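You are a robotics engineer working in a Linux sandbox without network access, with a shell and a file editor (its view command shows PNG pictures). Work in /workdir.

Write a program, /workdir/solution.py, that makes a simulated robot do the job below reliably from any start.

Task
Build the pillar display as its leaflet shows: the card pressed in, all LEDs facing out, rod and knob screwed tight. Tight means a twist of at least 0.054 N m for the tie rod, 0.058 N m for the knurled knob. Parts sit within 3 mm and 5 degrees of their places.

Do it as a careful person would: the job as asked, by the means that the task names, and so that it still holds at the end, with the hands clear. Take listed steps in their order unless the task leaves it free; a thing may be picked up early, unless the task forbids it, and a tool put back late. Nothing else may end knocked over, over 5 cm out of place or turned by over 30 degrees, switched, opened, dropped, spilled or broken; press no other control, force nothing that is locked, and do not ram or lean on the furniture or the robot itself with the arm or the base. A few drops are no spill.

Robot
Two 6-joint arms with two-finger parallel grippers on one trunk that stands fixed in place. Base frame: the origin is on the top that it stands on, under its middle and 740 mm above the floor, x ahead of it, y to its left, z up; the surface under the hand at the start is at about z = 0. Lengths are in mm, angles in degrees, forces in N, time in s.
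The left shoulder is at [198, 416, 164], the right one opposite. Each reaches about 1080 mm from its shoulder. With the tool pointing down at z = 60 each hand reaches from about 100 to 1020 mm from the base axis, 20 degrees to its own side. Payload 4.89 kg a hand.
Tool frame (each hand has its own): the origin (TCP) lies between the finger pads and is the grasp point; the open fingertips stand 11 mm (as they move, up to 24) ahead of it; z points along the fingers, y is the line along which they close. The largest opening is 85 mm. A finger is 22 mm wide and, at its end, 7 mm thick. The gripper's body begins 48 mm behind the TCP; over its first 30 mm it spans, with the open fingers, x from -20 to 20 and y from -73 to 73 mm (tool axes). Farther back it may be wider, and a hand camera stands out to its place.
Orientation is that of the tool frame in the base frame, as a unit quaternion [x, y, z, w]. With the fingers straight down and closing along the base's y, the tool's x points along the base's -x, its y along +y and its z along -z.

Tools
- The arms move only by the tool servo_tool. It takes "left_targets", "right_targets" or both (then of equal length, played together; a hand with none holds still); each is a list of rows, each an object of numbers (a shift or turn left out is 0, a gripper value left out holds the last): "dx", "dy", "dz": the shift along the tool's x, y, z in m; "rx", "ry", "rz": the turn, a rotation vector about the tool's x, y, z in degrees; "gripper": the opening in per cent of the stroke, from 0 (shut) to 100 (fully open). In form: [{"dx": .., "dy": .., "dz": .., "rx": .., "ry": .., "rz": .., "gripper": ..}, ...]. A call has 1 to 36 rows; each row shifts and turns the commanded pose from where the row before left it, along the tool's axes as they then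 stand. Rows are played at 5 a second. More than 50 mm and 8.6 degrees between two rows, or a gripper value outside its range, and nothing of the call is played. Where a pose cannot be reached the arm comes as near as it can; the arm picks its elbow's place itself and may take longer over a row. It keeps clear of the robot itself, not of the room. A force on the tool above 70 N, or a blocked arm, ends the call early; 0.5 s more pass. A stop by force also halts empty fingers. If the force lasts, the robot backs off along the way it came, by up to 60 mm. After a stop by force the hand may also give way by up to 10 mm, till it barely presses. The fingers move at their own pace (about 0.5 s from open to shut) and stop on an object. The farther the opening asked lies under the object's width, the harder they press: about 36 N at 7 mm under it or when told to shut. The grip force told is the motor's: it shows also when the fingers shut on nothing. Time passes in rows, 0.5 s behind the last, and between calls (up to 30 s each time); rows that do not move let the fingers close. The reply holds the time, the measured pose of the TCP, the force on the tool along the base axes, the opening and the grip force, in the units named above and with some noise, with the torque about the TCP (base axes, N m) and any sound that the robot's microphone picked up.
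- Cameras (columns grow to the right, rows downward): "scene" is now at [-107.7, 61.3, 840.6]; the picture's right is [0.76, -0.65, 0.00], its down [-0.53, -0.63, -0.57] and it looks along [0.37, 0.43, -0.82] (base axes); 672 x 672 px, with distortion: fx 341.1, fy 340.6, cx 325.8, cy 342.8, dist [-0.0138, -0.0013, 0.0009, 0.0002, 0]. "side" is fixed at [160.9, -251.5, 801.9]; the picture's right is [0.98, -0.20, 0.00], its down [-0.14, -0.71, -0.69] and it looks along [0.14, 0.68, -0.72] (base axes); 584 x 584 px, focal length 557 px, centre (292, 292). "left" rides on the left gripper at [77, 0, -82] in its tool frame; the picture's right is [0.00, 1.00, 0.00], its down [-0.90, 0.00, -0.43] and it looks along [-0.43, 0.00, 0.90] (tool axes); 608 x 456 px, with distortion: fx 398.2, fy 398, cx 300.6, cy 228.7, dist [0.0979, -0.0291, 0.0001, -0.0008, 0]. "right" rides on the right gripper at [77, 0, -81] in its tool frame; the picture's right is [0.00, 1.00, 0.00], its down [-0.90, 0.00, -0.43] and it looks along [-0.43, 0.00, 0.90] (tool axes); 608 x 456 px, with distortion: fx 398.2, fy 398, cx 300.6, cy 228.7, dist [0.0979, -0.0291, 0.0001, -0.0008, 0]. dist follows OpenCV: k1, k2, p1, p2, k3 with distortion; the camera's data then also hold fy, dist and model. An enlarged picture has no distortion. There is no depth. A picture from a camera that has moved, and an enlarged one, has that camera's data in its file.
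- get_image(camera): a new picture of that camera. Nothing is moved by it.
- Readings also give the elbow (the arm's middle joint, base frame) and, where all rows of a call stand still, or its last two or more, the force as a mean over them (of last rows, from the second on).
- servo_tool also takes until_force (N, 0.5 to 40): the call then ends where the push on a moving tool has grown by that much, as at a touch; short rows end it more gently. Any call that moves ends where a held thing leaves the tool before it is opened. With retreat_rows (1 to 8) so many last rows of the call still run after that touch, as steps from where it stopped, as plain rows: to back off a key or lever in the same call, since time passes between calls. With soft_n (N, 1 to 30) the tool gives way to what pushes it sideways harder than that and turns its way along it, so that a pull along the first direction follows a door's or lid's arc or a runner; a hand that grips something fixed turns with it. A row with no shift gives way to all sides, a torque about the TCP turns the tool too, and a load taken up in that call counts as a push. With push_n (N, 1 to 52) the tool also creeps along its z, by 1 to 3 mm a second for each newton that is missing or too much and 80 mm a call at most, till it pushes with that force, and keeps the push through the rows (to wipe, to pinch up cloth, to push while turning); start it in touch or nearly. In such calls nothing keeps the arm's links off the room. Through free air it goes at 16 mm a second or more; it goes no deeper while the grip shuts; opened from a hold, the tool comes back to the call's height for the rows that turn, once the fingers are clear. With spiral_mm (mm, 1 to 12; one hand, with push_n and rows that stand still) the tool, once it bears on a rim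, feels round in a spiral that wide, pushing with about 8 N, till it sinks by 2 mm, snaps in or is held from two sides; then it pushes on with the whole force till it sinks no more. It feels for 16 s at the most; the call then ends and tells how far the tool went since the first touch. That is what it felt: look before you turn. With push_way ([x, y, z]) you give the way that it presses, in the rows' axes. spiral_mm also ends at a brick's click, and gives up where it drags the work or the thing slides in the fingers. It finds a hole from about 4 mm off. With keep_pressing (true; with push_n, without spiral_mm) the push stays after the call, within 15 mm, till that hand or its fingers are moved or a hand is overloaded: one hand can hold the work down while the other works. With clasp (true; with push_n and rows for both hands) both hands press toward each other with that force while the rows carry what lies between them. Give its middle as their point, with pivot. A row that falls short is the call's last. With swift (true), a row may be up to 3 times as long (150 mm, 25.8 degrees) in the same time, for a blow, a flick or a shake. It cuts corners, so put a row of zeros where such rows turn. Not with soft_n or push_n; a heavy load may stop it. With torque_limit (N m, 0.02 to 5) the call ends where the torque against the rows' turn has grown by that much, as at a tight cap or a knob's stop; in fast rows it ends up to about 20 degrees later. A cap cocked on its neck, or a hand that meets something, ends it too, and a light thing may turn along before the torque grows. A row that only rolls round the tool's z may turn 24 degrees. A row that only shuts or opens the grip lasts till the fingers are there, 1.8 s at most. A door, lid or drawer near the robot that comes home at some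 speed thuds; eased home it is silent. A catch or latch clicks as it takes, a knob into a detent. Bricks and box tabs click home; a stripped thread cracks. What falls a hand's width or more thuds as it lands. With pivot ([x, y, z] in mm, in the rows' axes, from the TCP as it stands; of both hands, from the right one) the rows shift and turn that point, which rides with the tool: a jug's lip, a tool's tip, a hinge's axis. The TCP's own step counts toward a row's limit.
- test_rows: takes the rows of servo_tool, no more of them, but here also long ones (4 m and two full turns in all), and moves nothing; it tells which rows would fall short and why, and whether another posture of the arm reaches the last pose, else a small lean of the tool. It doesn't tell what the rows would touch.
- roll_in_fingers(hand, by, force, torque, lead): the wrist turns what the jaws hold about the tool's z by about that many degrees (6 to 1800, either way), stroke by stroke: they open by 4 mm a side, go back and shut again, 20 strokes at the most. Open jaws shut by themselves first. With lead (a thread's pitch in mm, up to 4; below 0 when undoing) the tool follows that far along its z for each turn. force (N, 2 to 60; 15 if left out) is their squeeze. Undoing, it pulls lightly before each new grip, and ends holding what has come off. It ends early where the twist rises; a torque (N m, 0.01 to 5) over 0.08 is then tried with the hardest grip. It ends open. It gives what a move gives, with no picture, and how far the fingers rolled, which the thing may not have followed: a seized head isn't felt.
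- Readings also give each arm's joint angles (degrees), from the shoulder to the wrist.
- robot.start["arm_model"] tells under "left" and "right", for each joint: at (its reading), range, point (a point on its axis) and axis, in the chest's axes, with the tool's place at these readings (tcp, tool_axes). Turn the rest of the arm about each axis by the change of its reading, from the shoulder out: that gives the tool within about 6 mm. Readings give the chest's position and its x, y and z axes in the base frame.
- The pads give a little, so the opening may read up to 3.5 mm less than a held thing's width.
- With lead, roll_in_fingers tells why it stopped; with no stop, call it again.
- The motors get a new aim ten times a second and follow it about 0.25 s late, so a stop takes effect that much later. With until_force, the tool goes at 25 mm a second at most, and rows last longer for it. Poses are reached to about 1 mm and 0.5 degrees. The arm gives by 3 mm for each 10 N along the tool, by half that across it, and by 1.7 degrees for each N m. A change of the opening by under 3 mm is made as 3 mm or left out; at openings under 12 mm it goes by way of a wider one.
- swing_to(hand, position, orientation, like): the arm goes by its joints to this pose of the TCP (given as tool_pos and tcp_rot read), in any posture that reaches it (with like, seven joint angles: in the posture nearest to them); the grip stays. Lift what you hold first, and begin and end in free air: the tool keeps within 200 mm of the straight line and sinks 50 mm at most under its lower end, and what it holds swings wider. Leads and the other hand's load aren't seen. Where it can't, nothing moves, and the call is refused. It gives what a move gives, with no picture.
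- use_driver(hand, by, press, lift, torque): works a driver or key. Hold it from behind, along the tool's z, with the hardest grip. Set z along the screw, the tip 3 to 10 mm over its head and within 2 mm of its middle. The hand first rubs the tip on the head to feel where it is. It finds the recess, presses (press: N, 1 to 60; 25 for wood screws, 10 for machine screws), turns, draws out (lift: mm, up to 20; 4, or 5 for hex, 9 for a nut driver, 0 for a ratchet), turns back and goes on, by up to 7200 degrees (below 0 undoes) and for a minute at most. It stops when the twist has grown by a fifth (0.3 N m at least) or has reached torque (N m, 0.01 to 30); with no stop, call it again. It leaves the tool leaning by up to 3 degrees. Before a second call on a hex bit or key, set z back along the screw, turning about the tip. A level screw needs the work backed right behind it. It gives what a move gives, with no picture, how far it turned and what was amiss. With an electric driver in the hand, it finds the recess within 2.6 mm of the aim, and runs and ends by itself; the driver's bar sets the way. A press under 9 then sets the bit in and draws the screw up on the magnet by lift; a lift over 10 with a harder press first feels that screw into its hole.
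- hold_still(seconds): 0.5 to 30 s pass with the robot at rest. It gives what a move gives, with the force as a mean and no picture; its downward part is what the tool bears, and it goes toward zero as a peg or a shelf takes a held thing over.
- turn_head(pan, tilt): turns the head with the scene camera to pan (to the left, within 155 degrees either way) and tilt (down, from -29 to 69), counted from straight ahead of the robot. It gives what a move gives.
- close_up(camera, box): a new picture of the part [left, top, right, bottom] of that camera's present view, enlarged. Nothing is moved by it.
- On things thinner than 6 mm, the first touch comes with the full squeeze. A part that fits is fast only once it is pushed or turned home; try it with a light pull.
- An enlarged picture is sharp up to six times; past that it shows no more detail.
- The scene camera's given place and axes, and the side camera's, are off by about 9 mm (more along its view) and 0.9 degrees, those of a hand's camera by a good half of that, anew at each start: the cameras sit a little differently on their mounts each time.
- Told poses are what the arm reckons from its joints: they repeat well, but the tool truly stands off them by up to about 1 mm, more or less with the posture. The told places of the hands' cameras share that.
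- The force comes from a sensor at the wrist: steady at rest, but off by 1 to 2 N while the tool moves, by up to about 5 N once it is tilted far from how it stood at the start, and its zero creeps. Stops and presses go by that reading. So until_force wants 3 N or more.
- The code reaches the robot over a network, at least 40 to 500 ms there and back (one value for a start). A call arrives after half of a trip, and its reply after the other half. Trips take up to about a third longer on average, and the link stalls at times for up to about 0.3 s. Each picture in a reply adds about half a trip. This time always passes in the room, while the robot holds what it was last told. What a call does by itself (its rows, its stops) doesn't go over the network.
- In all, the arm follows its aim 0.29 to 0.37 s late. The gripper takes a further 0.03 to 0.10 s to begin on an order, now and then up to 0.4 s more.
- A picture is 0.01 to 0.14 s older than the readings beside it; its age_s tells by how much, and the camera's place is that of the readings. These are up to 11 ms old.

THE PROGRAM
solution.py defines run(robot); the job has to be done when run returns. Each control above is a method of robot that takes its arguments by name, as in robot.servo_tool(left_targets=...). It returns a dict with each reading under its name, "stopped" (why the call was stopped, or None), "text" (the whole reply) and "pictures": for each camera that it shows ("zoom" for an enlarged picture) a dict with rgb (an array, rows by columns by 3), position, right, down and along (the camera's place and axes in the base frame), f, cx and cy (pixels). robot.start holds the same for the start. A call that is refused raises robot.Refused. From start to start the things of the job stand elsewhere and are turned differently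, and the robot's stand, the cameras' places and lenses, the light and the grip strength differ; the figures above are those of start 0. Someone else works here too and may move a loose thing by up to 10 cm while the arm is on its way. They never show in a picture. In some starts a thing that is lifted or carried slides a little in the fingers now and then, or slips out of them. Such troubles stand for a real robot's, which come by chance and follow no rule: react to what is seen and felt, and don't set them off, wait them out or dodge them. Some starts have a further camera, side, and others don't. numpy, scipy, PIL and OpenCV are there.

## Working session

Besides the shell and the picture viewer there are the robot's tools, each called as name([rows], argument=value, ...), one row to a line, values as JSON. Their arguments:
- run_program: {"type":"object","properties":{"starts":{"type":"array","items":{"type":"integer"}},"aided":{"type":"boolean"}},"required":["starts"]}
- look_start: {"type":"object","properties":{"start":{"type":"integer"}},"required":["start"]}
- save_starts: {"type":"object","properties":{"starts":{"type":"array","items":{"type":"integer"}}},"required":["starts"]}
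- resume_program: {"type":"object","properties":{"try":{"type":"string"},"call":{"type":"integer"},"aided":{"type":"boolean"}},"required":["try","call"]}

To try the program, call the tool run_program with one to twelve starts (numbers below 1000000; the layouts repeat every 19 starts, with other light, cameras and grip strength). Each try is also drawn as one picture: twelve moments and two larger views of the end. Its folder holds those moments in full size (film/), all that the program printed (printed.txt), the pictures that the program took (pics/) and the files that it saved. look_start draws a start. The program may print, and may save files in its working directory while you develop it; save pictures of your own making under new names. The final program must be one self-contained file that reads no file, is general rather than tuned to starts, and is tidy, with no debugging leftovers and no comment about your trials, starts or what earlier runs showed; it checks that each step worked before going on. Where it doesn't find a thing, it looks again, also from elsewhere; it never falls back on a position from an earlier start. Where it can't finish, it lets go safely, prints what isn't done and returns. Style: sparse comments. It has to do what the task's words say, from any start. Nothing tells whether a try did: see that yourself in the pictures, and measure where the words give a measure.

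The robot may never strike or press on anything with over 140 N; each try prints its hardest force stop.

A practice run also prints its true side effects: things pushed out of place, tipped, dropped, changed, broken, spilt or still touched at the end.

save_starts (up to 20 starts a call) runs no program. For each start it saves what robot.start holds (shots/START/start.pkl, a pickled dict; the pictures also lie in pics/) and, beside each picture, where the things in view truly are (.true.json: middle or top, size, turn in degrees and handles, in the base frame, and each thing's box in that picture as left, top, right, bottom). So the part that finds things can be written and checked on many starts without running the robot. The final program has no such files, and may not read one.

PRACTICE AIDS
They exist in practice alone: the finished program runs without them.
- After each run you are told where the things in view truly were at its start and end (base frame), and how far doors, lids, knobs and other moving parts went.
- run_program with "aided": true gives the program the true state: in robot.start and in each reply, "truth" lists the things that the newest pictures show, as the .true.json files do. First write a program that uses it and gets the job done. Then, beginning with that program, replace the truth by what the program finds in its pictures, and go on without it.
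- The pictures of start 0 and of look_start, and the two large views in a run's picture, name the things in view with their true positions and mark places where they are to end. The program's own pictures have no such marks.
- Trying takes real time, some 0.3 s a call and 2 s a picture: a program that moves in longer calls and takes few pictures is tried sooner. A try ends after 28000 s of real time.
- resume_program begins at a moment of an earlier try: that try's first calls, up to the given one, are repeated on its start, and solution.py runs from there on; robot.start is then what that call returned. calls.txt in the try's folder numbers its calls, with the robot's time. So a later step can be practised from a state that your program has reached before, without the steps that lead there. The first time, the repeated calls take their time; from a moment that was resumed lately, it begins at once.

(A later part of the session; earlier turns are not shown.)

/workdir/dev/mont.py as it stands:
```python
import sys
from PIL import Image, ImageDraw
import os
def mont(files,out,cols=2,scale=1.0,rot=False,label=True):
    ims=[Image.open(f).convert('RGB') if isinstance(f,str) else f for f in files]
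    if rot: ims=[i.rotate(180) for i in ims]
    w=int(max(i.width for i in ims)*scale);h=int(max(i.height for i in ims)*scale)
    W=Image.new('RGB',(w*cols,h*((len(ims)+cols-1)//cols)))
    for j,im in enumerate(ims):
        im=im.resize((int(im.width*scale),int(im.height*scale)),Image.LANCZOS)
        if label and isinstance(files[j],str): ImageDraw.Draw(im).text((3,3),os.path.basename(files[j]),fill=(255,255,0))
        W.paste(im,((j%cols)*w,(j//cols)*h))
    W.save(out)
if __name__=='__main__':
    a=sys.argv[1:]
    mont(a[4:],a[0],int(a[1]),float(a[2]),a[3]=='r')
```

```bash
cd /workdir && cat src/g_sight.py
```

```text
# ---------------------------------------------------------------- looking

class Moved(Trouble):
    """A thing was found in a new place, so the plan has to be made anew."""


class Missing(Trouble):
    """A part is not where it was thought to be."""


def aimed(point, yaw, tilt, side, distance):
    """The tool pose at which the hand's camera has the point in its picture, clear of the fingers."""
    seen = MOUNT[:3, 3] + distance * turn(y=-19)[:3, 2]
    return flat(*point[:2], yaw, point[2]) @ DOWN @ turn(x=side) @ turn(y=tilt) @ shift(*-seen)


def extent(things):
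    return np.concatenate([t.corners() for t in things])


class Sight:
    """Finds the things and keeps their places up to date."""

    def __init__(self, rig, planner):
        self.rig, self.world, self.planner = rig, rig.world, planner
        self.kit = {kind: Thing(kind, np.eye(4)) for kind in TOPS}
        self.stock = stock(self.kit['holder'], self.kit['rack'])
        self.views, self.ends, self.unchecked = [], None, set()
        self.sought = {thing: (0.0, None) for thing in self.kit.values()}

    def family(self, thing):
        return [thing] + [t for t in self.stock + list(self.kit.values()) if t.parent is thing]

    def standing(self):
        return [t for t in self.kit.values() if t in self.world.things and t.parent is None and not t.astray]

    def firm(self, thing):
        """A thing and those parts on it that have no play to speak of."""
        return [t for t in self.family(thing) if t is thing or (thing.kind == 'base' and t.kind != 'module')]

    def others(self, *things):
        return [t for t in self.world.things if t not in things and not isinstance(t.parent, Arm)]

    def match(self, view, things, frame, but=()):
        return Match(view, things, frame, self.others(*things, *but))

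    def spot(self, view, thing, centre=None):
        """The likeliest place of a thing in a view, as (score, pose); a score of 1 is a plain find."""
        far, left, right = self.ends
        centre, reach = (view.T[:2, 3], 520) if centre is None else (centre, 260)
        region = ((max(centre[0] - reach, 0), min(centre[0] + reach, far)), (centre[1] - reach, centre[1] + reach))
        others = [t for t in self.world.things if t.parent is None and t is not thing]
        found = [(score, T) for score, T in detect(view, thing, self.family(thing)[1:], region)
                 if all(box_distances(T[:3, 3], t.T, t.shape.boxes) > 5 for t in others)]
        return max(found, key=lambda f: f[0], default=(0.0, None))

    def admit(self, thing, T):
        thing.attach(None, T)
        self.unchecked.add(thing)
        self.sought.pop(thing, None)
        self.world.things += [t for t in self.family(thing) if t not in self.world.things]

    def scan(self, arm, centre=None):
        """Takes a picture and keeps the likeliest place so far of each thing that is sought."""
        self.views.append(self.rig.picture(arm))
        for thing, best in self.sought.items():
            if best[0] < 1.1:
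                self.sought[thing] = max(best, self.spot(self.views[-1], thing, centre), key=lambda f: f[0])

    def survey(self):
        """Looks round from high up; the shoulders stay as they are until it is known what stands near them."""
        self.views = [self.rig.head_picture(pan, 62) for pan in (45, -45)]
        self.ends = table_ends(self.views)
        for pitch, lean in ((-25, 0), (-15, 27), (-15, -27), (5, 0)):
            for arm in self.world.arms:
                heading = arm.config(arm.T)[0]
                poses = arm.pose(np.array([(heading, reach, 720, math.radians(pitch), math.radians(lean), 0)
                                           for reach in range(300, 541, 40)]))
                for T in sorted(poses, key=lambda T: abs(T[0, 3] - 380)):
                    with suppress(Trouble):
                        self.rig.travel(arm, T, parking=False)
                        self.scan(arm)
                        break
            self.ends = table_ends(self.views)
            self.world.fixed = walls(self.ends)
        note('survey', len(self.views), np.round(self.ends), *[f'{t.kind} {s:.2f}' for t, (s, T) in self.sought.items()])  # DBG
        for thing, (score, T) in list(self.sought.items()):
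            if score > 0.85:
                self.admit(thing, T)
        self.world.fixed.append((np.eye(4), box(500, 3000, 0, 270, 950)[None]))
        while self.sought:
            self.locate(next(iter(self.sought)))
        self.fence()

    def fence(self):
        things = self.standing()
        y = self.kit['base'].T[1, 3]
        leaflet = find_leaflet(self.views, things, ((200, self.ends[0]), (y - 550, y + 550)))
        note('leaflet', None if leaflet is None else np.round([*apply(leaflet, (97, 0, 0))[:2], yaw_of(leaflet) - 90]))  # DBG
        self.world.fence(shift(extent(things)[:, 0].max() + 20, y) if leaflet is None else leaflet, self.ends)

    def around(self, point, distances, near=None):
        """Poses that look at a point, each with a cost; those turned like near are liked best."""
        poses = []
        for yaw, tilt, side, distance in itertools.product(range(0, 360, 30), (-8, 8, 24), (0, 20, -20), distances):
            T = aimed(point, yaw, tilt, side, distance)
            cost = abs(tilt - 8) / 12 + abs(side) / 8 + (distance - distances[0]) / 50
            poses.append((cost + (0 if near is None else gap(near, T)[1] / 25), T))
        return poses

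    def vantage(self, arms, things, poses):
        """Takes one of the arms to one of the poses from which the things show well; returns that arm."""
        choices = []
        for arm in arms:
            costs = self.planner.rate(arm, [[T] for _, T in poses], arm.opening, load=self.rig.load(arm))
            costs += [cost + 4 * (not arm.calibrated) for cost, _ in poses]
            for k in np.argsort(costs)[:10]:
                if costs[k] < np.inf:
                    count = len(self.match(self.rig.view(arm, poses[k][1]), things, np.eye(4)).points) if things else 1
                    choices.append((costs[k] - 7 * math.log(count + 1), arm, poses[k][1]))
        for _, arm, T in sorted(choices, key=lambda c: c[0]):
            with suppress(NoWay):
                self.rig.travel(arm, T)
                return arm
        raise NoWay('no place to look from')

    def locate(self, thing, arms=None):
        """Searches the table for a thing, beginning where it was last seen and ending close by the shoulders."""
        known, arms = thing in self.world.things, arms or self.world.arms
        last = np.mean([t.T[:2, 3] for t in ([thing] if known else self.world.things or arms)], 0)
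        spots = [(last + (d, d), arms, last) for d in (0, 70, -70) if known]
        for xs, ys, teams in (((200, 480), range(-600, 901, 250), [arms]),
                              ((130, 340), range(-725, 901, 250), [[arm] for arm in arms])):
            spots += [(p, team, None) for p in sorted(itertools.product(xs, ys), key=lambda p: norm(p - last))
                      for team in teams]
        self.sought.setdefault(thing, (0.0, None))
        for k, (spot, team, centre) in enumerate(spots):
            score, T = self.sought[thing]
            if score > max(0.75, 1.05 - 0.05 * k):
                return self.admit(thing, T)
            with suppress(NoWay):
                self.scan(self.vantage(team, [], self.around([*spot, 0], (470, 540))), centre)
                note('locate', thing.kind, np.round(spot), f'{self.sought[thing][0]:.2f}', view=self.views[-1])  # DBG
        del self.sought[thing]
        raise (Missing if thing.kind in SEATS else Trouble)(f'the {thing.kind} was not found')

    def fit(self, view, thing, reach=12.0, loose=0.0):
        turning = thing.kind != 'knob'
        match = self.match(view, self.firm(thing), level(thing.T)).search((reach, reach, 0, 0, 0, 4 * turning))
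        return match.refine((6, 6, 0.7 * turning + 6 * loose, loose, loose, 4 * turning))

    def look(self, arms, thing, near=None, poses=()):
        """Measures where a thing stands on the table."""
        family, before = self.firm(thing), thing.T
        middle = extent(family).mean(0)
        distance = 170 + 0.8 * np.ptp(extent(family), axis=0).max()
        arm = self.vantage(arms, family, list(poses) + [
            (cost + 6, T) for cost, T in self.around(middle, (distance, distance + 70), near)])
        match = self.fit(self.rig.picture(arm, extent(family), 22), thing)
        note('look', thing.kind, match=match)  # DBG
        if match.support() < 0.5:
            self.locate(thing, arms)
            raise Moved(f'the {thing.kind} has to be looked at again')
        thing.local = match.T
        if thing in self.unchecked:
            self.unchecked.remove(thing)
            thing.local = orient(match.view, thing, self.family(thing)[1:], level(thing.T), 2.0)[1]
            thing.local = self.fit(match.view, thing, 3.0).T
        if gap(before, thing.T)[0] > 15 or gap(before, thing.T)[1] > 15:
            raise Moved(f'the {thing.kind} stands otherwise than it was thought to')

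    def calibrate(self, arm):
        """Finds how the hand's camera sits on its mount, from views of one thing from several sides."""
        if arm.calibrated:
            return
        self.rig.grip(arm, 85)
        plans = []
        for thing in (t for t in self.standing() if t.kind != 'knob'):
            middle = apply(thing.T, (0, 0, 30))
            heading = math.degrees(arm.config(shift(*middle) @ DOWN)[0])
            wishes = [[aimed(middle, heading + roll + more, tilt + lean, side, distance + back)
                       for back in (0, 50, 110) for more in (0, 25, -25) for lean in (0, -18, 14) for side in (0, 18, -18)]
                      for roll, tilt, distance in ((-110, 5, 250), (-55, 20, 420), (0, 0, 240), (55, 20, 420), (110, 5, 250))]
            costs = [self.planner.rate(arm, np.array(w)[:, None], 85) + np.arange(len(w)) / 12 for w in wishes]
            poses = [w[c.argmin()] for w, c in zip(wishes, costs) if c.min() < np.inf]
            plans.append((sum(min(c.min(), 25) for c in costs) + 12 * (thing.kind != 'base'), thing, poses))
        _, thing, poses = min(plans, key=lambda p: p[0])
        matches = []
        for T in poses:
            with suppress(NoWay):
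                self.rig.travel(arm, T)
                matches.append(self.fit(self.rig.picture(arm, thing.corners(), 35), thing, 16, 1.0))
                note('cal', thing.kind, match=matches[-1])  # DBG
        matches = [m for m in matches if m.support() > 0.55]
        if len(matches) >= 3:
            def residuals(v):
                arm.eye = twist(v[:6])
                errors = [m.errors(m.pixels(np.r_[v[6:9], 0, 0, v[9]]))[m.fits] / m.scale / math.sqrt(m.fits.sum())
                          for m in matches]
                return np.concatenate([e / 0.1 for e in errors] + [v / (5, 5, 7, 0.6, 0.6, 0.6, 30, 30, 0.3, 10)])
            result = least_squares(residuals, np.zeros(10))
            misfit = 0.1 * norm(residuals(result.x)[:-10]) / math.sqrt(len(matches))
            note('eye', arm.name, len(matches), result.x, f'{misfit:.2f}')  # DBG
            if misfit < 0.7:
                thing.local, arm.calibrated = level(thing.T) @ flat(*result.x[[6, 7, 9]]), True
                return
            arm.eye = np.eye(4)
        self.locate(thing)
        raise Trouble(f'the {arm.name} camera could not be set up')

    def pinpoint(self, arm, part):
        """Measures a part by itself, from close above."""
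        leaning, turning, found = part.kind == 'rod', not part.shape.rounds, []
        view, before = self.rig.picture(arm, part.corners(), 90 if leaning else 25), part.T
        if part.views:
            score, T = settle(part.views + [view], part, before, self.others(part), False)
            near = self.match(view, [Thing(part.kind, T)], T, [part]).refine((1, 1, 1, 0, 0, 0))
            note('pin2', part.kind, f'{score:.2f}', untwist(inv(before) @ T), truth(part), match=near)  # DBG
            if near.support() < 0.25 or gap(before, T)[0] > 8:
                raise Missing(f'the {part.kind} is not where it was seen')
            return part.attach(part.parent, near.change @ T)
        for angle in (0, 180) if part.kind == 'module' else (0,):
            part.attach(part.parent, before @ turn(z=angle))
            for reach in ((0, 0, 0, 10, 10, 0), (0, 0, 0, 2, 2, 0)) if leaning else ((3, 3, 0, 0, 0, 0),):
                match = self.match(view, [part], part.T @ shift(z=24 if part.parent else 0)).search(reach)
                match.refine((0.6, 0.6, 0.5, 3, 3, 0) if leaning else (2, 2, 0.4, 0.5, 0.3, 2 * turning))
                part.attach(part.parent, match.change @ part.T)
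            facing = 2 * greenness(view, [part]) if part.kind == 'module' else 0
            found.append((match.support() + facing, match.support(), part.T))
            note('pin', part.kind, f'{facing:.2f}', untwist(inv(before) @ part.T), truth(part), match=match)  # DBG
        _, support, T = max(found, key=lambda f: f[0])
        part.attach(part.parent, T)
        if support < (0.55 if leaning else 0.4) or part.kind in ('card', 'rod') and tint(view, part) == 0:
            part.attach(part.parent, before)
            raise Missing(f'the {part.kind} is not where it was seen')
        if gap(before, T)[1] > 4.5:
            raise Moved(f'the {part.kind} stands otherwise than it was thought to')

    def in_hand(self, arm):
        """Measures how the held part has slid and swung in the fingers; if it has, against two backgrounds."""
        part, views = arm.held, []
        while True:
            views.append(self.rig.picture(arm, np.concatenate([part.corners(), part.corners() - SAG * UP]), 20))
            views[-1].screens.pop()
            T, higher = hanging(views, part, arm), raised(arm.aim, 45)
            note('hand', part.kind, len(views), untwist(inv(part.T) @ T), truth(part, T), match=Match(views[-1], [part], part.T), extra=dict(opening=arm.opening, gripped=arm.gripped))  # DBG
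            if len(views) == 2 or max(gap(T, part.T)) < 1.5 or self.world.room(arm, higher, arm.opening)[0] < 0:
                break
            self.rig.move(arm, higher, 15)
        arm.gripped, arm.slid = arm.opening, max(arm.slid + (part.T - T)[2, 3], 0)
        part.attach(arm, T)

    def seated(self, arm, part):
        """Whether a part that was just let go shows in its place."""
        match = self.match(self.rig.picture(arm, part.corners(), 25), [part], part.T @ shift(z=part.shape.height))
        match.search((2, 2, 0, 0, 0, 0)).refine((1.5, 1.5, 1, 0.5, 0.5, 1.0 * (not part.shape.rounds)))
        note('seated', part.kind, truth(part), match=match)  # DBG
        return match.support() > 0.4 and abs(match.x[2]) < 2.5

    def has_moved(self, arm, thing):
        """Whether what the hand's camera sees of a thing plainly differs from where it should be."""
        match = self.match(self.rig.picture(arm), self.firm(thing), level(thing.T))
        match.search((4, 4, 0, 0, 0, 0)).refine((2, 2, 1, 0.3, 0.3, 1))
        note('there', thing.kind, match=match)  # DBG
        return len(match.points) > 60 and match.support() < 0.25

    def surround(self, point, distance, offsets, points=None):
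        """Pictures of a point, with the camera as near as may be to these offsets from above it."""
        views, arm = [], None
        for offset in offsets:
            poses = [(cost + norm((T @ MOUNT)[:2, 3] - point[:2] - offset) / (distance / 25), T)
                     for cost, T in self.around(point, (distance, distance + 60), arm and arm.T)]
            with suppress(NoWay):
                arm = self.vantage([a for a in self.world.arms if a.calibrated], [], poses)
                views.append(self.rig.picture(arm, points))
        return views

    def follow(self, views):
        """Takes in small shifts of the things on the table, such as a falling part causes."""
        for thing in self.standing():
            match = max((self.fit(view, thing) for view in views), key=lambda m: m.fits.sum() * m.support())
            if match.support() > 0.55 and max(gap(match.T, thing.T)) > 2:
                thing.local = match.T

    def search(self, part, places, likely):
        """Looks for a fallen part round each of the places in turn, first from afar and then from near."""
        sides = np.array([(1, 0), (-0.5, 0.87), (-0.5, -0.87), (0, 0)])
        for place in places:
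            views = self.surround(np.r_[place, 20], 400, 170 * sides)
            if len(views) < 2:
                continue
            self.follow(views)
            found = candidates(views, part, self.others(), place, likely)
            note('far', part.kind, np.round(place), *[f'{s:.2f}' for s, _ in found[:3]], view=views[-1], more=views)  # DBG
            while found and found[0][0] > 0.22:
                middle = apply(found[0][1], part.shape.bounds.mean(0))
                same = [norm(apply(T, part.shape.bounds.mean(0)) - middle) < 30 for _, T in found]
                seeds = [T for (_, T), near in zip(found, same) if near][:6]
                found = [f for f, near in zip(found, same) if not near and f[0] > 0.35]
                ghost = Thing(part.kind, seeds[0])
                self.world.things.append(ghost)
                try:
                    close = self.surround(middle, 260, 95 * sides[:3], lattice(*np.add.outer(middle, (-45, 45))).tolist()
                                          + ghost.corners().tolist())
                finally:
                    self.world.things.remove(ghost)
                close = close if len(close) > 2 else close + views
                score, T = candidates(close, part, self.others(), middle[:2], seeds)[0]
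                note('near', part.kind, f'{score:.2f}', truth(part, T), view=close[0], more=close, pose=T)  # DBG
                if score > 0.33:
                    part.views = close
                    return T
        raise Trouble(f'the fallen {part.kind} was not found')

    def free_spots(self, part):
        """Bare places on the mat with room for a part, the nearest to the base first."""
        middle, radius = self.kit['base'].T[:2, 3], norm(part.shape.bounds[1, :2]) + 30
        plan, mat, _ = bare_mat(self.views, [(c - 400, c + 400) for c in middle], 10)
        bare = cv2.erode((mat > 0.6).astype(np.uint8), np.ones((2 * round(radius / 10) + 1,) * 2), borderValue=0)
        points = plan.points[::3, ::3][bare[::3, ::3] > 0]
        balls = np.c_[points + radius * UP, np.full(len(points), radius)][:, None]
        points = points[self.world.ball_room(balls, [part]) > 0, :2]
        return sorted(points, key=lambda p: norm(p - middle) + 2 * self.planner.inset(shift(*p)))[:40]
```

```bash
cd /workdir && cat src/h_job.py; cat dev/notes.py dev/inject.py dev/show.py dev/lib.py dev/chk.py
```

```text
# ---------------------------------------------------------------- the job

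TIGHT = 0.08  # N m
NAMES = {'card': 'card', 'rod': 'tie rod', 'post': 'corner post', 'module': 'LED module', 'cap': 'cap', 'knob': 'knob'}


class Slid(Trouble):
    """The held part has slid so far that it has to be taken anew."""


def hops(kind, holder):
    """Offsets to try in turn when a part does not go in."""
    if holder is None:
        return [(0, 0)]
    if holder.kind == 'rack':
        return [(0, 0), (3, 0), (-3, 0), (6, 0), (-6, 0), (0, 3), (0, -3)]
    if kind == 'module':
        return [(x, y) for y in (0, 2.5, -2.5) for x in (0, 1.6, -1.6, 3.2, -3.2)]
    rings = [(r * math.cos(a), r * math.sin(a)) for r, n in ((1.8, 6), (3.6, 10))
             for a in np.arange(n) * 2 * math.pi / n]
    return [(0, 0)] + rings


def misfit(part, T):
    """How far a part's outermost points are from where they would be at pose T."""
    points = lattice(*part.shape.bounds.T) * ((0, 0, 1) if part.shape.rounds else 1)
    return norm(apply(part.T, points) - apply(T, points)).max()


class Job:
    def __init__(self, robot):
        self.rig = Rig(robot)
        self.world = self.rig.world
        self.planner = Planner(self.world)
        self.sight = Sight(self.rig, self.planner)
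        self.base, self.rack = self.sight.kit['base'], self.sight.kit['rack']
        self.todo = list(ORDER)
        self.rack_moved, self.lost = np.zeros(2), None

    def clearance(self, part, grasp):
        """How far the hand draws back from a grasp to have its fingers well over the part."""
        return part.corners()[:, 2].max() - apply(part.T @ grasp.G, (0, 0, PAD))[2] + 40

    def seize(self, option):
        """Looks at a part and shuts the fingers on it."""
        part, arm, grasp = option.part, option.arm, option.grasp
        height = self.clearance(part, grasp)
        self.sight.calibrate(arm)
        if not part.astray:
            self.rig.grip(arm, 85)
            self.sight.look([arm], part.parent or part, part.T @ grasp.G)
        self.rig.grip(arm, grasp.width + SPARE)
        self.rig.travel(arm, part.drawn(grasp.G, height))
        self.sight.pinpoint(arm, part)
        self.rig.move(arm, [part.drawn(grasp.G, h) for h in (height, height - 24)], 15)
        blocked = self.rig.feel(arm, part.T @ grasp.G)
        if not blocked:
            self.rig.grip(arm, 0)
        note('seize', part.kind, blocked, arm.opening, untwist(inv(arm.T) @ part.T @ grasp.G), self.rig.force(arm))  # DBG
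        if blocked or abs(arm.opening - grasp.width) > 2.5:
            self.rig.grip(arm, grasp.width + SPARE)
            self.rig.move(arm, part.drawn(grasp.G, height), 15)
            raise Missing(f'the fingers missed the {part.kind}')

    def take(self, option):
        """Takes a part and lifts it; True if it had fallen into its seat and could be finished where it was."""
        part, arm, grasp = option.part, option.arm, option.grasp
        self.seize(option)
        if part.parent is self.rack and len(self.world.on(self.rack)) == 1 and norm(self.rack_moved) > 20:
            self.slide(option, self.rack, -self.rack_moved)
        pad, depth = shift(z=PAD), stroke_of(part, part.parent) + part.sunk
        off = untwist(inv(arm.T @ pad) @ part.T @ grasp.G @ pad) * (1, 0, 1, 0, 1, 0)
        lifted = part.drawn(grasp.G, depth + HOVER)
        entered = option.parent is self.base and misfit(part, raised(option.target, self.height(option))) < 3
        if not part.astray:
            part.home = part.parent, part.local
        part.attach(arm, arm.T @ pad @ twist(off) @ inv(grasp.G @ pad))
        part.views, part.sunk = [], 0
        arm.held, arm.gripped, arm.slid = part, arm.opening, 0.0
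        if entered and self.height(option) < option.stroke + 1.5 and self.holds(option):
            return True
        self.rig.move(arm, lifted, 10)
        return False

    def slide(self, option, thing, offset):
        """Drags a thing by what is in the fingers, easing its weight so that it does not jam."""
        arm, before = option.arm, option.arm.T
        start = raised(arm.aim, 3)
        self.rig.move(arm, start, pressing=True)
        self.rig.feel(arm, shift(*offset * (1 + 3 / norm(offset))) @ start, 35)
        self.rig.move(arm, shift(*(arm.T - before)[:2, 3]) @ before)
        moved = (arm.T - before)[:2, 3]
        note('slide', thing.kind, offset, moved)  # DBG
        thing.local = shift(*moved) @ thing.local
        if thing is self.rack:
            self.rack_moved = self.rack_moved + moved

    def let_go(self, option):
        arm = option.arm
        self.rig.grip(arm, option.grasp.width + LOOSE)
        self.rig.move(arm, raised(arm.aim, self.clearance(option.part, option.grasp)), 15)

    def make_room(self):
        """Slides the rack and the base away from a shoulder where they stand too near it."""
        for _ in range(3):
            offsets = self.planner.make_room(self.base, self.rack, self.todo)
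            note('room', *offsets)  # DBG
            if not np.any(offsets):
                return
            for thing, offset in zip((self.rack, self.base), offsets):
                option = self.planner.drag(thing, offset) if offset.any() else None
                if option:
                    self.seize(option)
                    self.slide(option, thing, offset)
                    self.let_go(option)
                    self.sight.look([option.arm], thing, option.arm.T)

    def prepare(self):
        main = min(self.world.arms, key=lambda arm: norm(arm.foot - self.base.T[:3, 3]))
        self.sight.calibrate(main)
        for kind in ('rack', 'holder'):
            self.sight.look(self.world.arms, self.sight.kit[kind])
        self.sight.fence()
        self.make_room()

    def choose(self, kind):
        option = self.planner.next_move(kind, self.base)
        loose = [t for t in self.world.things if t.kind == kind and t.parent is None]
        if option is None and loose:
            plan = self.planner.rescue if loose[0].astray else self.planner.relay
            option = plan(loose[0], self.base, self.sight.free_spots(loose[0]))
        if option is None:
            self.make_room()
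            raise Trouble(f'no arm can bring the {kind} to the base')
        note('choose', kind, option.arm.name, f'{option.cost:.1f}', option.parent and option.parent.kind, np.round(option.seat[:3, 3]), option.grasp.width, f'{math.degrees(math.acos(min(1, -option.grasp.G[2, 2]))):.0f}')  # DBG
        return option

    def height(self, option):
        """How far the part is above its seat."""
        return option.part.T[2, 3] - option.target[2, 3]

    def check_grasp(self, option, limit):
        self.sight.in_hand(option.arm)
        if option.parent is self.base and option.arm.slid > limit:
            raise Slid(f'the {option.part.kind} slid {option.arm.slid:.0f} mm in the fingers')

    def aim(self, option):
        """Measures the seat and the held part from beside the seat, then goes over it."""
        part, arm = option.part, option.arm

        def over(height):
            return raised(option.target @ inv(part.local), option.stroke + HOVER + height)
        if option.parent is None:
            self.rig.travel(arm, over(0))
        else:
            y = over(0)[:3, 1]
            poses = [((abs(a) + abs(b) + h) / 30, shift(*(a * unit(np.cross(UP, y)) + b * y)) @ over(h))
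                     for a in (0, -40) for b in (22, -22, 50, -50) for h in (5, 35)]
            self.sight.look([arm], option.parent, over(0), poses)
        self.check_grasp(option, 8 if part.kind == 'card' else math.inf)
        self.rig.travel(arm, over(0))

    def insert(self, option):
        """Lowers the held part into its seat, feeling for it."""
        part, arm = option.part, option.arm
        height = option.stroke + 2
        for k, hop in enumerate(hops(part.kind, option.parent)):
            goal = option.target @ shift(*hop) @ inv(part.local)
            self.rig.feel(arm, raised(goal, height + 3))
            note('over', part.kind, hop, untwist(inv(option.target @ shift(*hop)) @ part.T))  # DBG
            touched = self.rig.feel(arm, raised(goal, -8), 6, 3.5, 10)
            note('touch', part.kind, touched, untwist(inv(option.target) @ part.T), self.rig.force(arm), truth(part))  # DBG
            if not touched or k == 0 and option.parent and self.sight.has_moved(arm, option.parent):
                break
            height = self.height(option)
            if self.holds(option):
                return
            self.rig.move(arm, raised(arm.aim, 3))
        self.rig.move(arm, raised(arm.aim, max(option.stroke - self.height(option), 0) + HOVER), 10)
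        raise Trouble(f'the {part.kind} does not go in')

    def holds(self, option):
        """Finishes what the first touch began, and tells whether the part may be let go."""
        kind, height = option.part.kind, self.height(option)
        if option.parent is self.base and kind == 'card':
            return self.press_card(option)
        if option.parent is self.base and kind in ('rod', 'knob'):
            return self.start_thread(option)
        if kind != 'cap' and 4 < height < min(option.stroke - 8, 30):
            self.rig.feel(option.arm, raised(option.arm.aim, -height - 8), 12, 3.5, 10)
            self.rig.move(option.arm, raised(option.arm.aim, 1.5))
            return True
        return height < (4 if option.parent else 12)

    def press_card(self, option):
        """Presses until the slot snaps; hard only if the card is down in the slot's mouth."""
        arm = option.arm
        for force in (15, 25, 38) if self.height(option) < 5.5 else (15,):
            self.rig.move(arm, raised(arm.aim, -force * 0.3 - 7), 2, until_force=force)
            note('card', force, f'{self.height(option):.1f}', self.rig.reply.get('heard'), self.rig.force(arm))  # DBG
            if 'heard' in self.rig.reply or self.height(option) < 1.5 and self.resists(arm, arm.aim):
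                self.rig.feel(arm, raised(arm.aim, -8), 10, 2)
                note('card', f'{self.height(option):.1f}', self.rig.force(arm))  # DBG
                return True
        return False

    def resists(self, arm, T):
        """Whether the held part resists a light pull from the tool pose T."""
        self.rig.move(arm, T, pressing=True)
        rest = self.rig.force(arm)[2]
        self.rig.move(arm, raised(T, 2), pressing=True)
        note('pull', rest, rest - self.rig.force(arm)[2])  # DBG
        return rest - self.rig.force(arm)[2] > 1.5

    def start_thread(self, option):
        """Gives the part half a turn and tries with a light pull whether the thread has taken."""
        arm, axis, start = option.arm, option.target, raised(option.arm.aim, -1)
        poses = [axis @ turn(z=-a) @ inv(axis) @ start for a in range(0, 151, 15)]
        self.rig.move(arm, poses, pressing=True)
        note('turned', f'{self.height(option):.1f}', self.rig.force(arm))  # DBG
        taken = self.resists(arm, raised(poses[-1], 1))
        self.rig.move(arm, raised(poses[-1], 0.8) if taken else [raised(T, 3) for T in poses[::-1]])
        return taken

    def tighten(self, option):
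        """Turns a part whose thread has taken until the twist stops it twice running."""
        arm, stops, turned = option.arm, 0, 0.0
        self.rig.grip(arm, option.grasp.width + LOOSE)
        centre = apply(option.target @ option.grasp.G, (0, 0, option.stroke * -0.6))
        centred = np.r_[arm.config(shift(*centre) @ DOWN)[:5], arm.config(arm.T)[5]]
        self.rig.move(arm, curve(arm, [arm.config(arm.aim), centred]))
        while stops < 2 and turned < 4000:
            reply = self.rig.read(self.rig.robot.roll_in_fingers(hand=arm.name, by=900, lead=1.0, torque=TIGHT))
            arm.aim, rolled = arm.T, abs(float(reply.get('fingers rolled', 900)))
            note('roll', reply['stopped'], rolled, arm.T[:3, 3], reply.get('heard'), arm.config(arm.T)[5])  # DBG
            stops = 0 if not reply['stopped'] else stops + 1 if rolled < 45 else 1
            turned += max(rolled, 45)
        return stops == 2

    def release(self, option):
        """Lets go of a part that is down in its place, and checks that it stays there."""
        part, arm, fitted = option.part, option.arm, option.parent is self.base
        arm.held = None
        part.attach(option.parent, option.target)
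        if fitted and part.kind in ('rod', 'knob'):
            good = self.tighten(option)
            self.let_go(option)
        else:
            self.let_go(option)
            good = fitted and part.kind == 'card' or self.sight.seated(arm, part)
        if not good or part.parent is None and part.kind not in TOPS:
            self.lose(part)
        elif fitted:
            self.todo.remove(part.kind)

    def refuge(self, option, at_home):
        """Where the held part can be stood for a new grasp: where it came from, or on the bare table."""
        part, arm, grasp = option.part, option.arm, option.grasp
        places = [(part.home[0], [part.home[1] @ turn(z=a) for a in TURNS[part.kind]])]
        if part.kind not in ('card', 'rod'):
            spots = self.sight.free_spots(part)[:8]
            places += [(None, [flat(*spot, a) for spot in spots for a in range(0, 360, 45)])] if spots else []
        options = (self.planner.seating(part, arm, grasp, *place) for place in (places if at_home else places[::-1]))
        return next(filter(None, options), option)

    def deliver(self, option):
        """Places the held part; after a failure it tries afresh, and in the end stands the part somewhere safe."""
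        part, arm, grasp = option.part, option.arm, option.grasp
        at_home = itertools.cycle((True, False, False))
        for attempt in range(8):
            try:
                if attempt == 0 and part.upright:
                    self.check_grasp(option, 7 if part.shape.height < 100 else 14)
                self.aim(option)
                self.insert(option)
                return option
            except Trouble as trouble:
                if isinstance(trouble, Dropped):
                    raise
                print(f'Trying again: {trouble}.')
                note('trouble', trouble)  # DBG
                onward = attempt < 3 and option.parent is self.base and not isinstance(trouble, Slid)
            onward = onward and self.planner.seating(part, arm, grasp, *self.planner.open_seats(part, self.base))
            option = onward or self.refuge(option, next(at_home))
        raise Trouble(f'the {part.kind} cannot be set down')

    def lose(self, part):
        """Strikes a part off what is known, so that it is looked for next."""
        part.attach(None, part.T)
        self.world.things.remove(part)
        self.lost = part

    def recover(self):
        """Finds the lost part; it may be in a seat, in its holder or anywhere around."""
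        part, (parent, local) = self.lost, self.lost.home or (None, self.lost.local)
        home, last = local if parent is None else parent.T @ local, part.T[:2, 3]
        seats = [self.base.T @ S for S in self.planner.open_seats(part, self.base)[1]]
        places = [last]
        for place in [home[:2, 3], self.base.T[:2, 3]] + [last + 230 * turn(z=a)[:2, 0] for a in range(0, 360, 60)]:
            places += [place] if norm(places - place).min() > 130 else []
        likely = [home, level(part.T)] + seats[::len(TURNS[part.kind])]
        part.local = self.sight.search(part, places, likely)
        if part.kind in ('post', 'module') and part.T[2, 2] < -0.3:
            part.local = part.T @ end_for_end(part)
        self.world.things.append(part)
        self.lost, part.home = None, (parent, local)
        seat = min((self.base.T @ S for S in self.planner.open_seats(part, self.base)[1]), key=lambda S: misfit(part, S))
        if misfit(part, seat) < 4 and part.kind in ('post', 'module', 'cap'):
            part.attach(self.base, seat)
            part.views = []
            self.todo.remove(part.kind)
        elif parent and min(misfit(part, parent.T @ local @ turn(z=a)) for a in range(0, 360, 90)) < 7:
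            part.attach(parent, part.T)
        elif part.kind in TOPS and misfit(part, level(part.T)) < 3:
            part.local, part.views = level(part.T), []
        elif part.upright:
            under = [t for t in self.sight.standing() if box_distances(part.T[:3, 3], t.T, t.shape.boxes) < 45]
            part.sunk = max([stroke_of(part, t) for t in under] + [0])
        note('found', part.kind, part.parent and part.parent.kind, part.astray, part.sunk, untwist(part.T), truth(part))  # DBG

    def step(self):
        if self.lost:
            return self.recover()
        option = self.choose(self.todo[0])
        part, arm = option.part, option.arm
        try:
            self.release(option if self.take(option) else self.deliver(option))
        except Dropped:
            note('dropped', part.kind, part.T[:3, 3])  # DBG
            arm.held = None
            self.lose(part)
            self.rig.grip(arm, option.grasp.width + LOOSE)
            self.rig.move(arm, raised(arm.aim, max(OVERHEAD - arm.T[2, 3], 40)), 15)
            raise
        except Missing:
            if part.parent:
                self.sight.look([arm], part.parent)
            self.lose(part)
            raise

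    def loosen(self):
        """Opens fingers that were left shut."""
        for arm in self.world.arms:
            if arm.shut and arm.held is None:
                self.rig.grip(arm, arm.opening + LOOSE)

    def persist(self, action, attempts=6):
        for attempt in range(attempts):
            try:
                return action()
            except Trouble as trouble:
                if attempt == attempts - 1 or any(arm.held for arm in self.world.arms):
                    raise
                print(f'Trying again: {trouble}.')
                note('trouble', trouble)  # DBG
                self.loosen()

    def build(self):
        self.sight.survey()
        self.persist(self.prepare)
        for _ in range(5 * len(ORDER)):
            if not self.todo:
                return
            self.persist(self.step)
        raise Trouble('too many attempts have failed')

    def withdraw(self):
        """Lowers what is still held until it is borne, lets go and raises the hands."""
        for arm in self.world.arms:
            with suppress(Trouble):
                if arm.held:
                    self.rig.feel(arm, raised(arm.aim, -arm.held.corners()[:, 2].min() - 8), 5)
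            arm.held = None
            with suppress(Trouble):
                self.loosen()
                if arm.T[2, 3] < OVERHEAD + 70:
                    self.rig.move(arm, raised(arm.aim, OVERHEAD + 70 - arm.T[2, 3]), 15)


def run(robot):
    job = Job(robot)
    start_notes(job)  # DBG
    try:
        job.build()
        print('The pillar display is built.')
    except (Trouble, robot.Refused) as trouble:
        print(f'Stopped: {trouble}. Not done:', ', '.join(NAMES[kind] for kind in job.todo))
    job.withdraw()
import pickle,time,os
np.set_printoptions(precision=2,suppress=True,linewidth=200)
NOTES={'n':0,'job':None,'log':None}
def start_notes(job):
    NOTES['job']=job; NOTES['log']=open('log.txt','w'); NOTES['trace']=open('trace.txt','w'); NOTES['t0']=time.time(); os.makedirs('dbg',exist_ok=True)
def note(*a,match=None,view=None,more=None,pose=None,extra=None):
    job=NOTES['job']; a=list(a)
    if job is None: return
    if match is not None or view is not None:
        NOTES['n']+=1; name=f"dbg/{NOTES['n']:03d}_{a[0]}_{a[1]}"; v=view or match.view
        im=np.clip(v.rgb*1.5,0,255).astype(np.uint8)
        if match is not None:
            for p,f in zip(match.pixels(match.x),match.fits): cv2.circle(im,tuple((p*16).astype(int)),16,(255,255,0) if f else (255,0,255),-1,cv2.LINE_AA,4)
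            a+=[f'n={len(match.points)} s={match.support():.2f}',match.x]
        a+=[f"#{NOTES['n']}"]
        if pose is not None:
            g=Thing(a[1],pose)
            for p,q in v.project(apply(pose,edges_of(g,v.T[:3,3]))): cv2.line(im,tuple((p*16).astype(int)),tuple((q*16).astype(int)),(255,255,0),1,cv2.LINE_AA,4)
        cv2.imwrite(name+'.jpg',im[...,::-1],[cv2.IMWRITE_JPEG_QUALITY,88])
        th=job.world.things
        pickle.dump(dict(rgb=v.rgb.astype(np.uint8),f=v.f,centre=v.centre,told=v.told,eye=None if v.arm is None else v.arm.eye,screens=v.screens,balls=v.balls,ends=job.sight.ends,
            things=[(t.kind,t.T,th.index(t.parent) if t.parent in th else ('arm' if t.parent else None)) for t in th],
            chosen=[] if match is None else [th.index(t) for t in match.things if t in th],frame=None if match is None else match.frame,truth=NOTES.get('truth'),extra=extra or NOTES.get('extra'),pose=pose,more=[dict(rgb=w.rgb.astype(np.uint8),f=w.f,centre=w.centre,T=w.T,screens=w.screens,balls=w.balls) for w in more or []]),open(name+'.pkl','wb'))
    print(f"{job.rig.reply['time_s']:.0f}",*a,file=NOTES['log'],flush=True)
def trace(rig,arm,rows,options):
    if NOTES['job'] is None: return
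    r=rig.reply
    print(r['time_s'],arm.name[0],len(rows),options,arm.T[:3,3],arm.opening,r[arm.name+'_wrist_force'],(r['stopped'] or '')[:110],r.get('heard',''),{k:v for k,v in r.items() if k not in rig.robot.start and k not in ('heard','stopped','truth') and 'mean' not in k} or '',file=NOTES['trace'],flush=True)
def errs(arm,goal,n):
    if NOTES['job'] is None: return
    f=lambda A,B:np.r_[A[:3,3]-B[:3,3],Rotation.from_matrix(A[:3,:3]@B[:3,:3].T).as_rotvec(degrees=True)].round(3).tolist()
    print(repr((arm.name,n,f(goal,arm.aim),f(arm.T,goal),arm.config(arm.T).round(3).tolist())),file=open('errs.txt','a'))

TRUE={'card':'player card','rod':'tie rod','post':'corner post','module':'narrow led module','cap':'pillar cap','knob':'knurled knob','base':'pillar base','holder':'post holder','rack':'module holder'}
class Spy:
    def __init__(self,robot): self.r=robot
    def __getattr__(self,k):
        f=getattr(self.r,k)
        if k!='close_up': return f
        def g(**a):
            r=f(**a); NOTES['truth']=r.get('truth'); return r
        return g
def truth(part,T=None):
    if T is not None: part=Thing(part.kind,T)
    t=NOTES.get('truth')
    if not t: return ''
    if isinstance(t,dict): t=t.get('things',[])
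    mid=apply(part.T,part.shape.bounds.mean(0))
    c=[(np.array(x['centre'])-mid,x) for x in t if x['name']==TRUE[part.kind]]
    if not c: return 'TRUE none'
    d,x=min(c,key=lambda e:norm(e[0]))
    return f"TRUE {np.round(d@part.T[:3,:3],1)} tilt {x.get('tilt')}"
import copy,traceback
PLAN=dict(drop=0.3,slide=0.1,kinds=dict(card=2.5,rod=2.5,cap=2,knob=2.5))
def run(robot):
    job=Job(robot); start_notes(job); rig=job.rig
    rng=np.random.default_rng(int(abs(robot.start['right_tool_pos'][1])*10+robot.start['pictures']['scene']['rgb'].sum()%1000))
    S=dict(mode=None,done=set(),stage='')
    take,move,aim,insert=job.take,rig.move,job.aim,job.insert
    def drop(arm):
        S['mode']=None; note('INJECT drop',arm.held.kind,np.round(arm.T[:3,3]))
        rig.servo(arm,[{'gripper':min((arm.opening+4)/0.852,100)},{},{},{},{},{}]); rig.servo(arm,[{'gripper':0}])
        raise Dropped('injected')
    def take2(o):
        part,arm,kind=o.part,o.arm,o.part.kind; S['stage']='take'; S['mode']=None
        fresh=id(part) not in S['done']; u=rng.random(); w0=(PLAN['kinds'] or {}).get(kind,1)
        if fresh and u<PLAN['slide'] and kind not in('cap','knob'):
            G=o.grasp; s=rng.uniform(0.15,1)*{'card':15,'rod':42,'post':27,'module':24}[kind]
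            aside=apply(G.G,(0,0,PAD))[0]; w=rng.uniform(-1,1)*s/12
            fake=copy.copy(G); fake.G=shift(z=s)@G.G@shift(z=PAD)@turn(y=w)@shift(z=-PAD)
            if kind=='module':
                P=apply(shift(z=s)@G.G,(0,0,PAD)); w=-math.copysign(rng.uniform(0.1,0.4)*s,aside); fake.G=shift(*P)@turn(y=-w)@shift(*-P)@shift(z=s)@G.G
            if kind=='rod' and s>26: fake.width=6
            o.grasp=fake
            try: r=take(o)
            finally: o.grasp=G
            S['done'].add(id(part)); part.local=part.local@fake.G@inv(G.G); note('INJECT slide',kind,f'{s:.0f} {w:.1f}'); return r
        r=take(o); S['done'].add(id(part))
        if fresh and rng.random()<PLAN['drop']*w0: S['mode']=rng.choice(['lift','travel','travel','travel','travel','seat'])
        if S['mode']=='lift' : move(arm,shift(*rng.uniform(-4,4,2),rng.uniform(-15,5))@arm.aim); drop(arm)
        return r
    def move2(arm,poses,*a,**k):
        P=np.array(poses).reshape(-1,4,4)
        if S['mode']=='travel' and arm.held and len(P)>4 and norm(P[-1,:2,3]-arm.T[:2,3])>60:
            move(arm,P[:rng.integers(len(P)//4+1,len(P)*3//4+1)],*a,**k); drop(arm)
        return move(arm,poses,*a,**k)
    def insert2(o):
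        if S['mode']: drop(o.arm)
        return insert(o)
    job.take,rig.move,job.insert=take2,move2,insert2
    try: job.build(); print('built')
    except Trouble as t: print('Stopped',t,job.todo); note('STOP',t)
    except Exception: print(traceback.format_exc()[-900:]); note('CRASH')
    job.withdraw()
import sys,glob; sys.path.insert(0,'/workdir/dev')
from mont import mont
run=sys.argv[1]; fs=[glob.glob(f'/workdir/runs/{run}*/dbg/{int(n):03d}_*.jpg')[0] for n in sys.argv[2:]]
mont(fs,'/tmp/a.png',min(len(fs),3 if len(fs)>4 else 2),1.0 if len(fs)<=4 else 0.85)
import sys,glob,pickle,time; sys.path.insert(0,'/workdir/dev')
exec(compile(''.join(open(p).read() for p in sorted(glob.glob('/workdir/src/*.py'))),'src','exec'))
from PIL import Image
Spy=lambda r:r
note=trace=errs=truth=lambda *a,**k:None
from mont import mont
np.set_printoptions(precision=2,suppress=True,linewidth=170)
def view(d,eye=None):
    v=View.__new__(View); v.rgb=d['rgb'].astype(np.float32); v.f=d['f']; v.centre=d['centre']; v.told=d['told']; v.arm=None; v.screens=d.get('screens',[]); v.tag=d['tag']; v.d=d
    if d.get('tool') is not None:
        v.tool=d['tool']; v.arm=Arm('left',(60,420)); v.arm.eye=d.get('eye',np.eye(4)) if eye is None else eye
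        if not v.screens: v.screens=[(v.tool,finger_boxes(85)+[[-2],[2]])]
    return v
def lines(v,E,img=None,col=(255,255,0),s=1,gain=1.3):
    im=cv2.resize(np.clip(v.rgb*gain,0,255).astype(np.uint8),None,fx=s,fy=s,interpolation=cv2.INTER_CUBIC) if img is None else img
    for a,b in np.clip((v.project(np.array(E,float).reshape(-1,3)).reshape(-1,2,2)+0.5)*s-0.5,-5000,5000):
        cv2.line(im,tuple((a*16).astype(int)),tuple((b*16).astype(int)),col,1,cv2.LINE_AA,4)
    return im
def old(name,h='left'):
    p=pickle.load(open(f'/workdir/runs/{name}.pkl','rb')); st=p.get('state')
    a=Arm(h,(60,420)); a.eye=twist(np.load('/workdir/dev/he4.npy')) if h=='left' else np.eye(4)
    a.T=shift(*st[h+'_tool_pos']); a.T[:3,:3]=Rotation.from_quat(st[h+'_tcp_rot']).as_matrix(); a.opening=st[h+'_gripper_width']
    return View(p,a)
def draw(m,img=None,s=1,gain=1.5,T=None):
    v=m.view; im=cv2.resize(np.clip(v.rgb*gain,0,255).astype(np.uint8),None,fx=s,fy=s,interpolation=cv2.INTER_CUBIC) if img is None else img
    for p,f in zip((m.pixels(m.x)+0.5)*s-0.5,m.fits):
        cv2.circle(im,tuple((p*16).astype(int)),16,(255,255,0) if f else (255,0,255),-1,cv2.LINE_AA,4)
    return im
def shot(run,n):
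    d=pickle.load(open(glob.glob(f'/workdir/runs/{run}*/dbg/{n:03d}_*.pkl')[0],'rb'))
    a=None
    if d['eye'] is not None: a=Arm('left',(60,420)); a.eye=d['eye']; a.T=d['told']@inv(MOUNT)
    v=View(d['rgb'],d['f'],d['centre'],d['told'],a,d['screens'],d['balls'])
    th=[Thing(k,T) for k,T,p in d['things']]
    for t,(k,T,p) in zip(th,d['things']):
        if p is not None: t.attach(a if p=='arm' else th[p],T)
    return v,th,[th[i] for i in d['chosen']],d
import sys,glob,re
for d in sorted(glob.glob(f'/workdir/runs/{sys.argv[1]}*')):
    print('==',d.split('/')[-1])
    L=open(d+'/log.txt').read().splitlines(); prev=''
    for l in L:
        w=l.split(); k=w[1]; nums=lambda s:[float(x) for x in re.findall(r'-?\d+\.?\d*',s)]
        B=re.findall(r'\[([^\]]*)\]',l); s=re.search(r' s=([\d.]+)',l); s=float(s.group(1)) if s else 1
        T=re.search(r'TRUE \[([^\]]*)\] tilt (\d+)',l); bad=T and (max(map(abs,nums(T.group(1))))>3.0 or int(T.group(2))>3)
        show= k in('trouble','dropped','room','far','near','found','slide','INJECT','STOP','CRASH','pin2') and not (k=='room' and '[0. 0.] [0. 0.]' in l) \
          or k=='survey' and min(nums(l)[-5:])<0.86 or k=='eye' and float(w[-1])>0.3 or k=='look' and s<0.55 or k in('seated','pin') and (s<0.42 or bad) and not (k=='pin' and '-0.' in w[3]) \
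          or k=='hand' and (w[3]=='2' or bad) or k=='over' and '(0, 0)' not in l and '(0, 0)' in prev or k=='card' and w[2] in ('25','38') or k=='leaflet' and 'None' in l \
          or k=='choose' and w[5]!='base' or k=='pull' and float(w[-1])<3 or k=='there' and s<0.35 or k=='seize' and w[3]=='True'
        if k=='over': prev=l
        if k=='trouble' and 'injected' in l or k=='dropped' and 'INJECT' in last: show=False
        last=l
        if show:
            l=re.sub(r' n=\d+ s=[\d.]+ \[[^\]]*\]','',l) if k in('hand',) else re.sub(r'(s=[\d.]+) \[[^\]]*\]',r'\1',l)
            l=re.sub(r'(\d\.\d)\d+',r'\1',l) if k in('hand','found','pin','pin2','over','seize') else l
            print(re.sub(r'\[ ','[',re.sub(r' +',' ',l))[:130])
    print('rolls',[int(float(re.search(r'([\d.]+) \[',l).group(1))) for l in L if ' roll ' in l],'locates',sum(' locate ' in l for l in L),'hops',sum(' over ' in l and '(0, 0)' not in l for l in L),'end',L[-1][:40])
```

```bash
cd /workdir && sed -n 1,40p runs/036_start54/log.txt | cut -c1-150; python3 dev/show.py 036_start54 12 13 14 17; ls runs/036_start54
```

```text
43 survey 10 [  690.   570. -1420.] base 1.15 holder 1.06 rack 0.76 cap 1.29 knob 1.19
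54 locate rack [200 150] 0.76 #1
65 locate rack [ 200 -100] 0.76 #2
69 locate rack [480 150] 0.76 #3
72 locate rack [ 480 -100] 0.76 #4
77 locate rack [200 400] 0.76 #5
80 locate rack [480 400] 0.76 #6
80 leaflet [547.   1. -88.]
87 cal base n=192 s=0.77 [-2.37 -3.65 -4.12  0.4  -0.36  0.41] #7
90 cal base n=196 s=0.81 [-3.6   0.46 -3.85  0.73  0.45  0.47] #8
94 cal base n=193 s=0.70 [-3.86 -1.31 -3.33  0.31  0.65  0.34] #9
97 cal base n=189 s=0.74 [-8.12 -3.6  -3.32  0.21  0.26  0.4 ] #10
100 cal base n=203 s=0.81 [-6.05 -4.01 -4.03 -0.72 -0.05  0.38] #11
100 eye right 5 [-2.82 -0.15 -3.63 -0.54  0.25  0.11 -4.2  -3.22  0.05  0.36] 0.24
108 look rack n=66 s=0.36 [-1.92 -3.21  0.12  0.    0.    2.25] #12
111 locate rack [ 235. -542.] 0.72 #13
114 locate rack [ 305. -472.] 0.87 #14
117 locate rack [ 165. -612.] 0.87 #15
119 locate rack [ 200 -600] 0.87 #16
119 trouble the rack has to be looked at again
124 look rack n=66 s=0.37 [-1.94  1.06  0.07  0.    0.   -0.03] #17
126 locate rack [ 239. -545.] 0.77 #18
129 locate rack [ 309. -475.] 0.90 #19
132 locate rack [ 169. -615.] 0.90 #20
134 locate rack [ 200 -600] 0.90 #21
134 trouble the rack has to be looked at again
139 look rack n=66 s=0.44 [-2.09  5.78  0.02  0.    0.    0.15] #22
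142 locate rack [ 239. -545.] 0.74 #23
144 locate rack [ 309. -475.] 0.89 #24
148 locate rack [ 169. -615.] 0.89 #25
150 locate rack [ 200 -600] 0.89 #26
150 trouble the rack has to be looked at again
155 look rack n=66 s=0.33 [-1.79  6.61  0.33  0.    0.    0.3 ] #27
157 locate rack [ 239. -546.] 0.73 #28
160 locate rack [ 309. -476.] 0.89 #29
164 locate rack [ 169. -616.] 0.89 #30
166 locate rack [ 200 -600] 0.89 #31
166 trouble the rack has to be looked at again
171 look rack n=66 s=0.39 [-1.46  5.68  0.03  0.    0.   -0.12] #32
173 locate rack [ 239. -545.] 0.70 #33
calls.txt
dbg
errs.txt
film
film.png
log.txt
pics
printed.txt
solution.py
trace.txt
```

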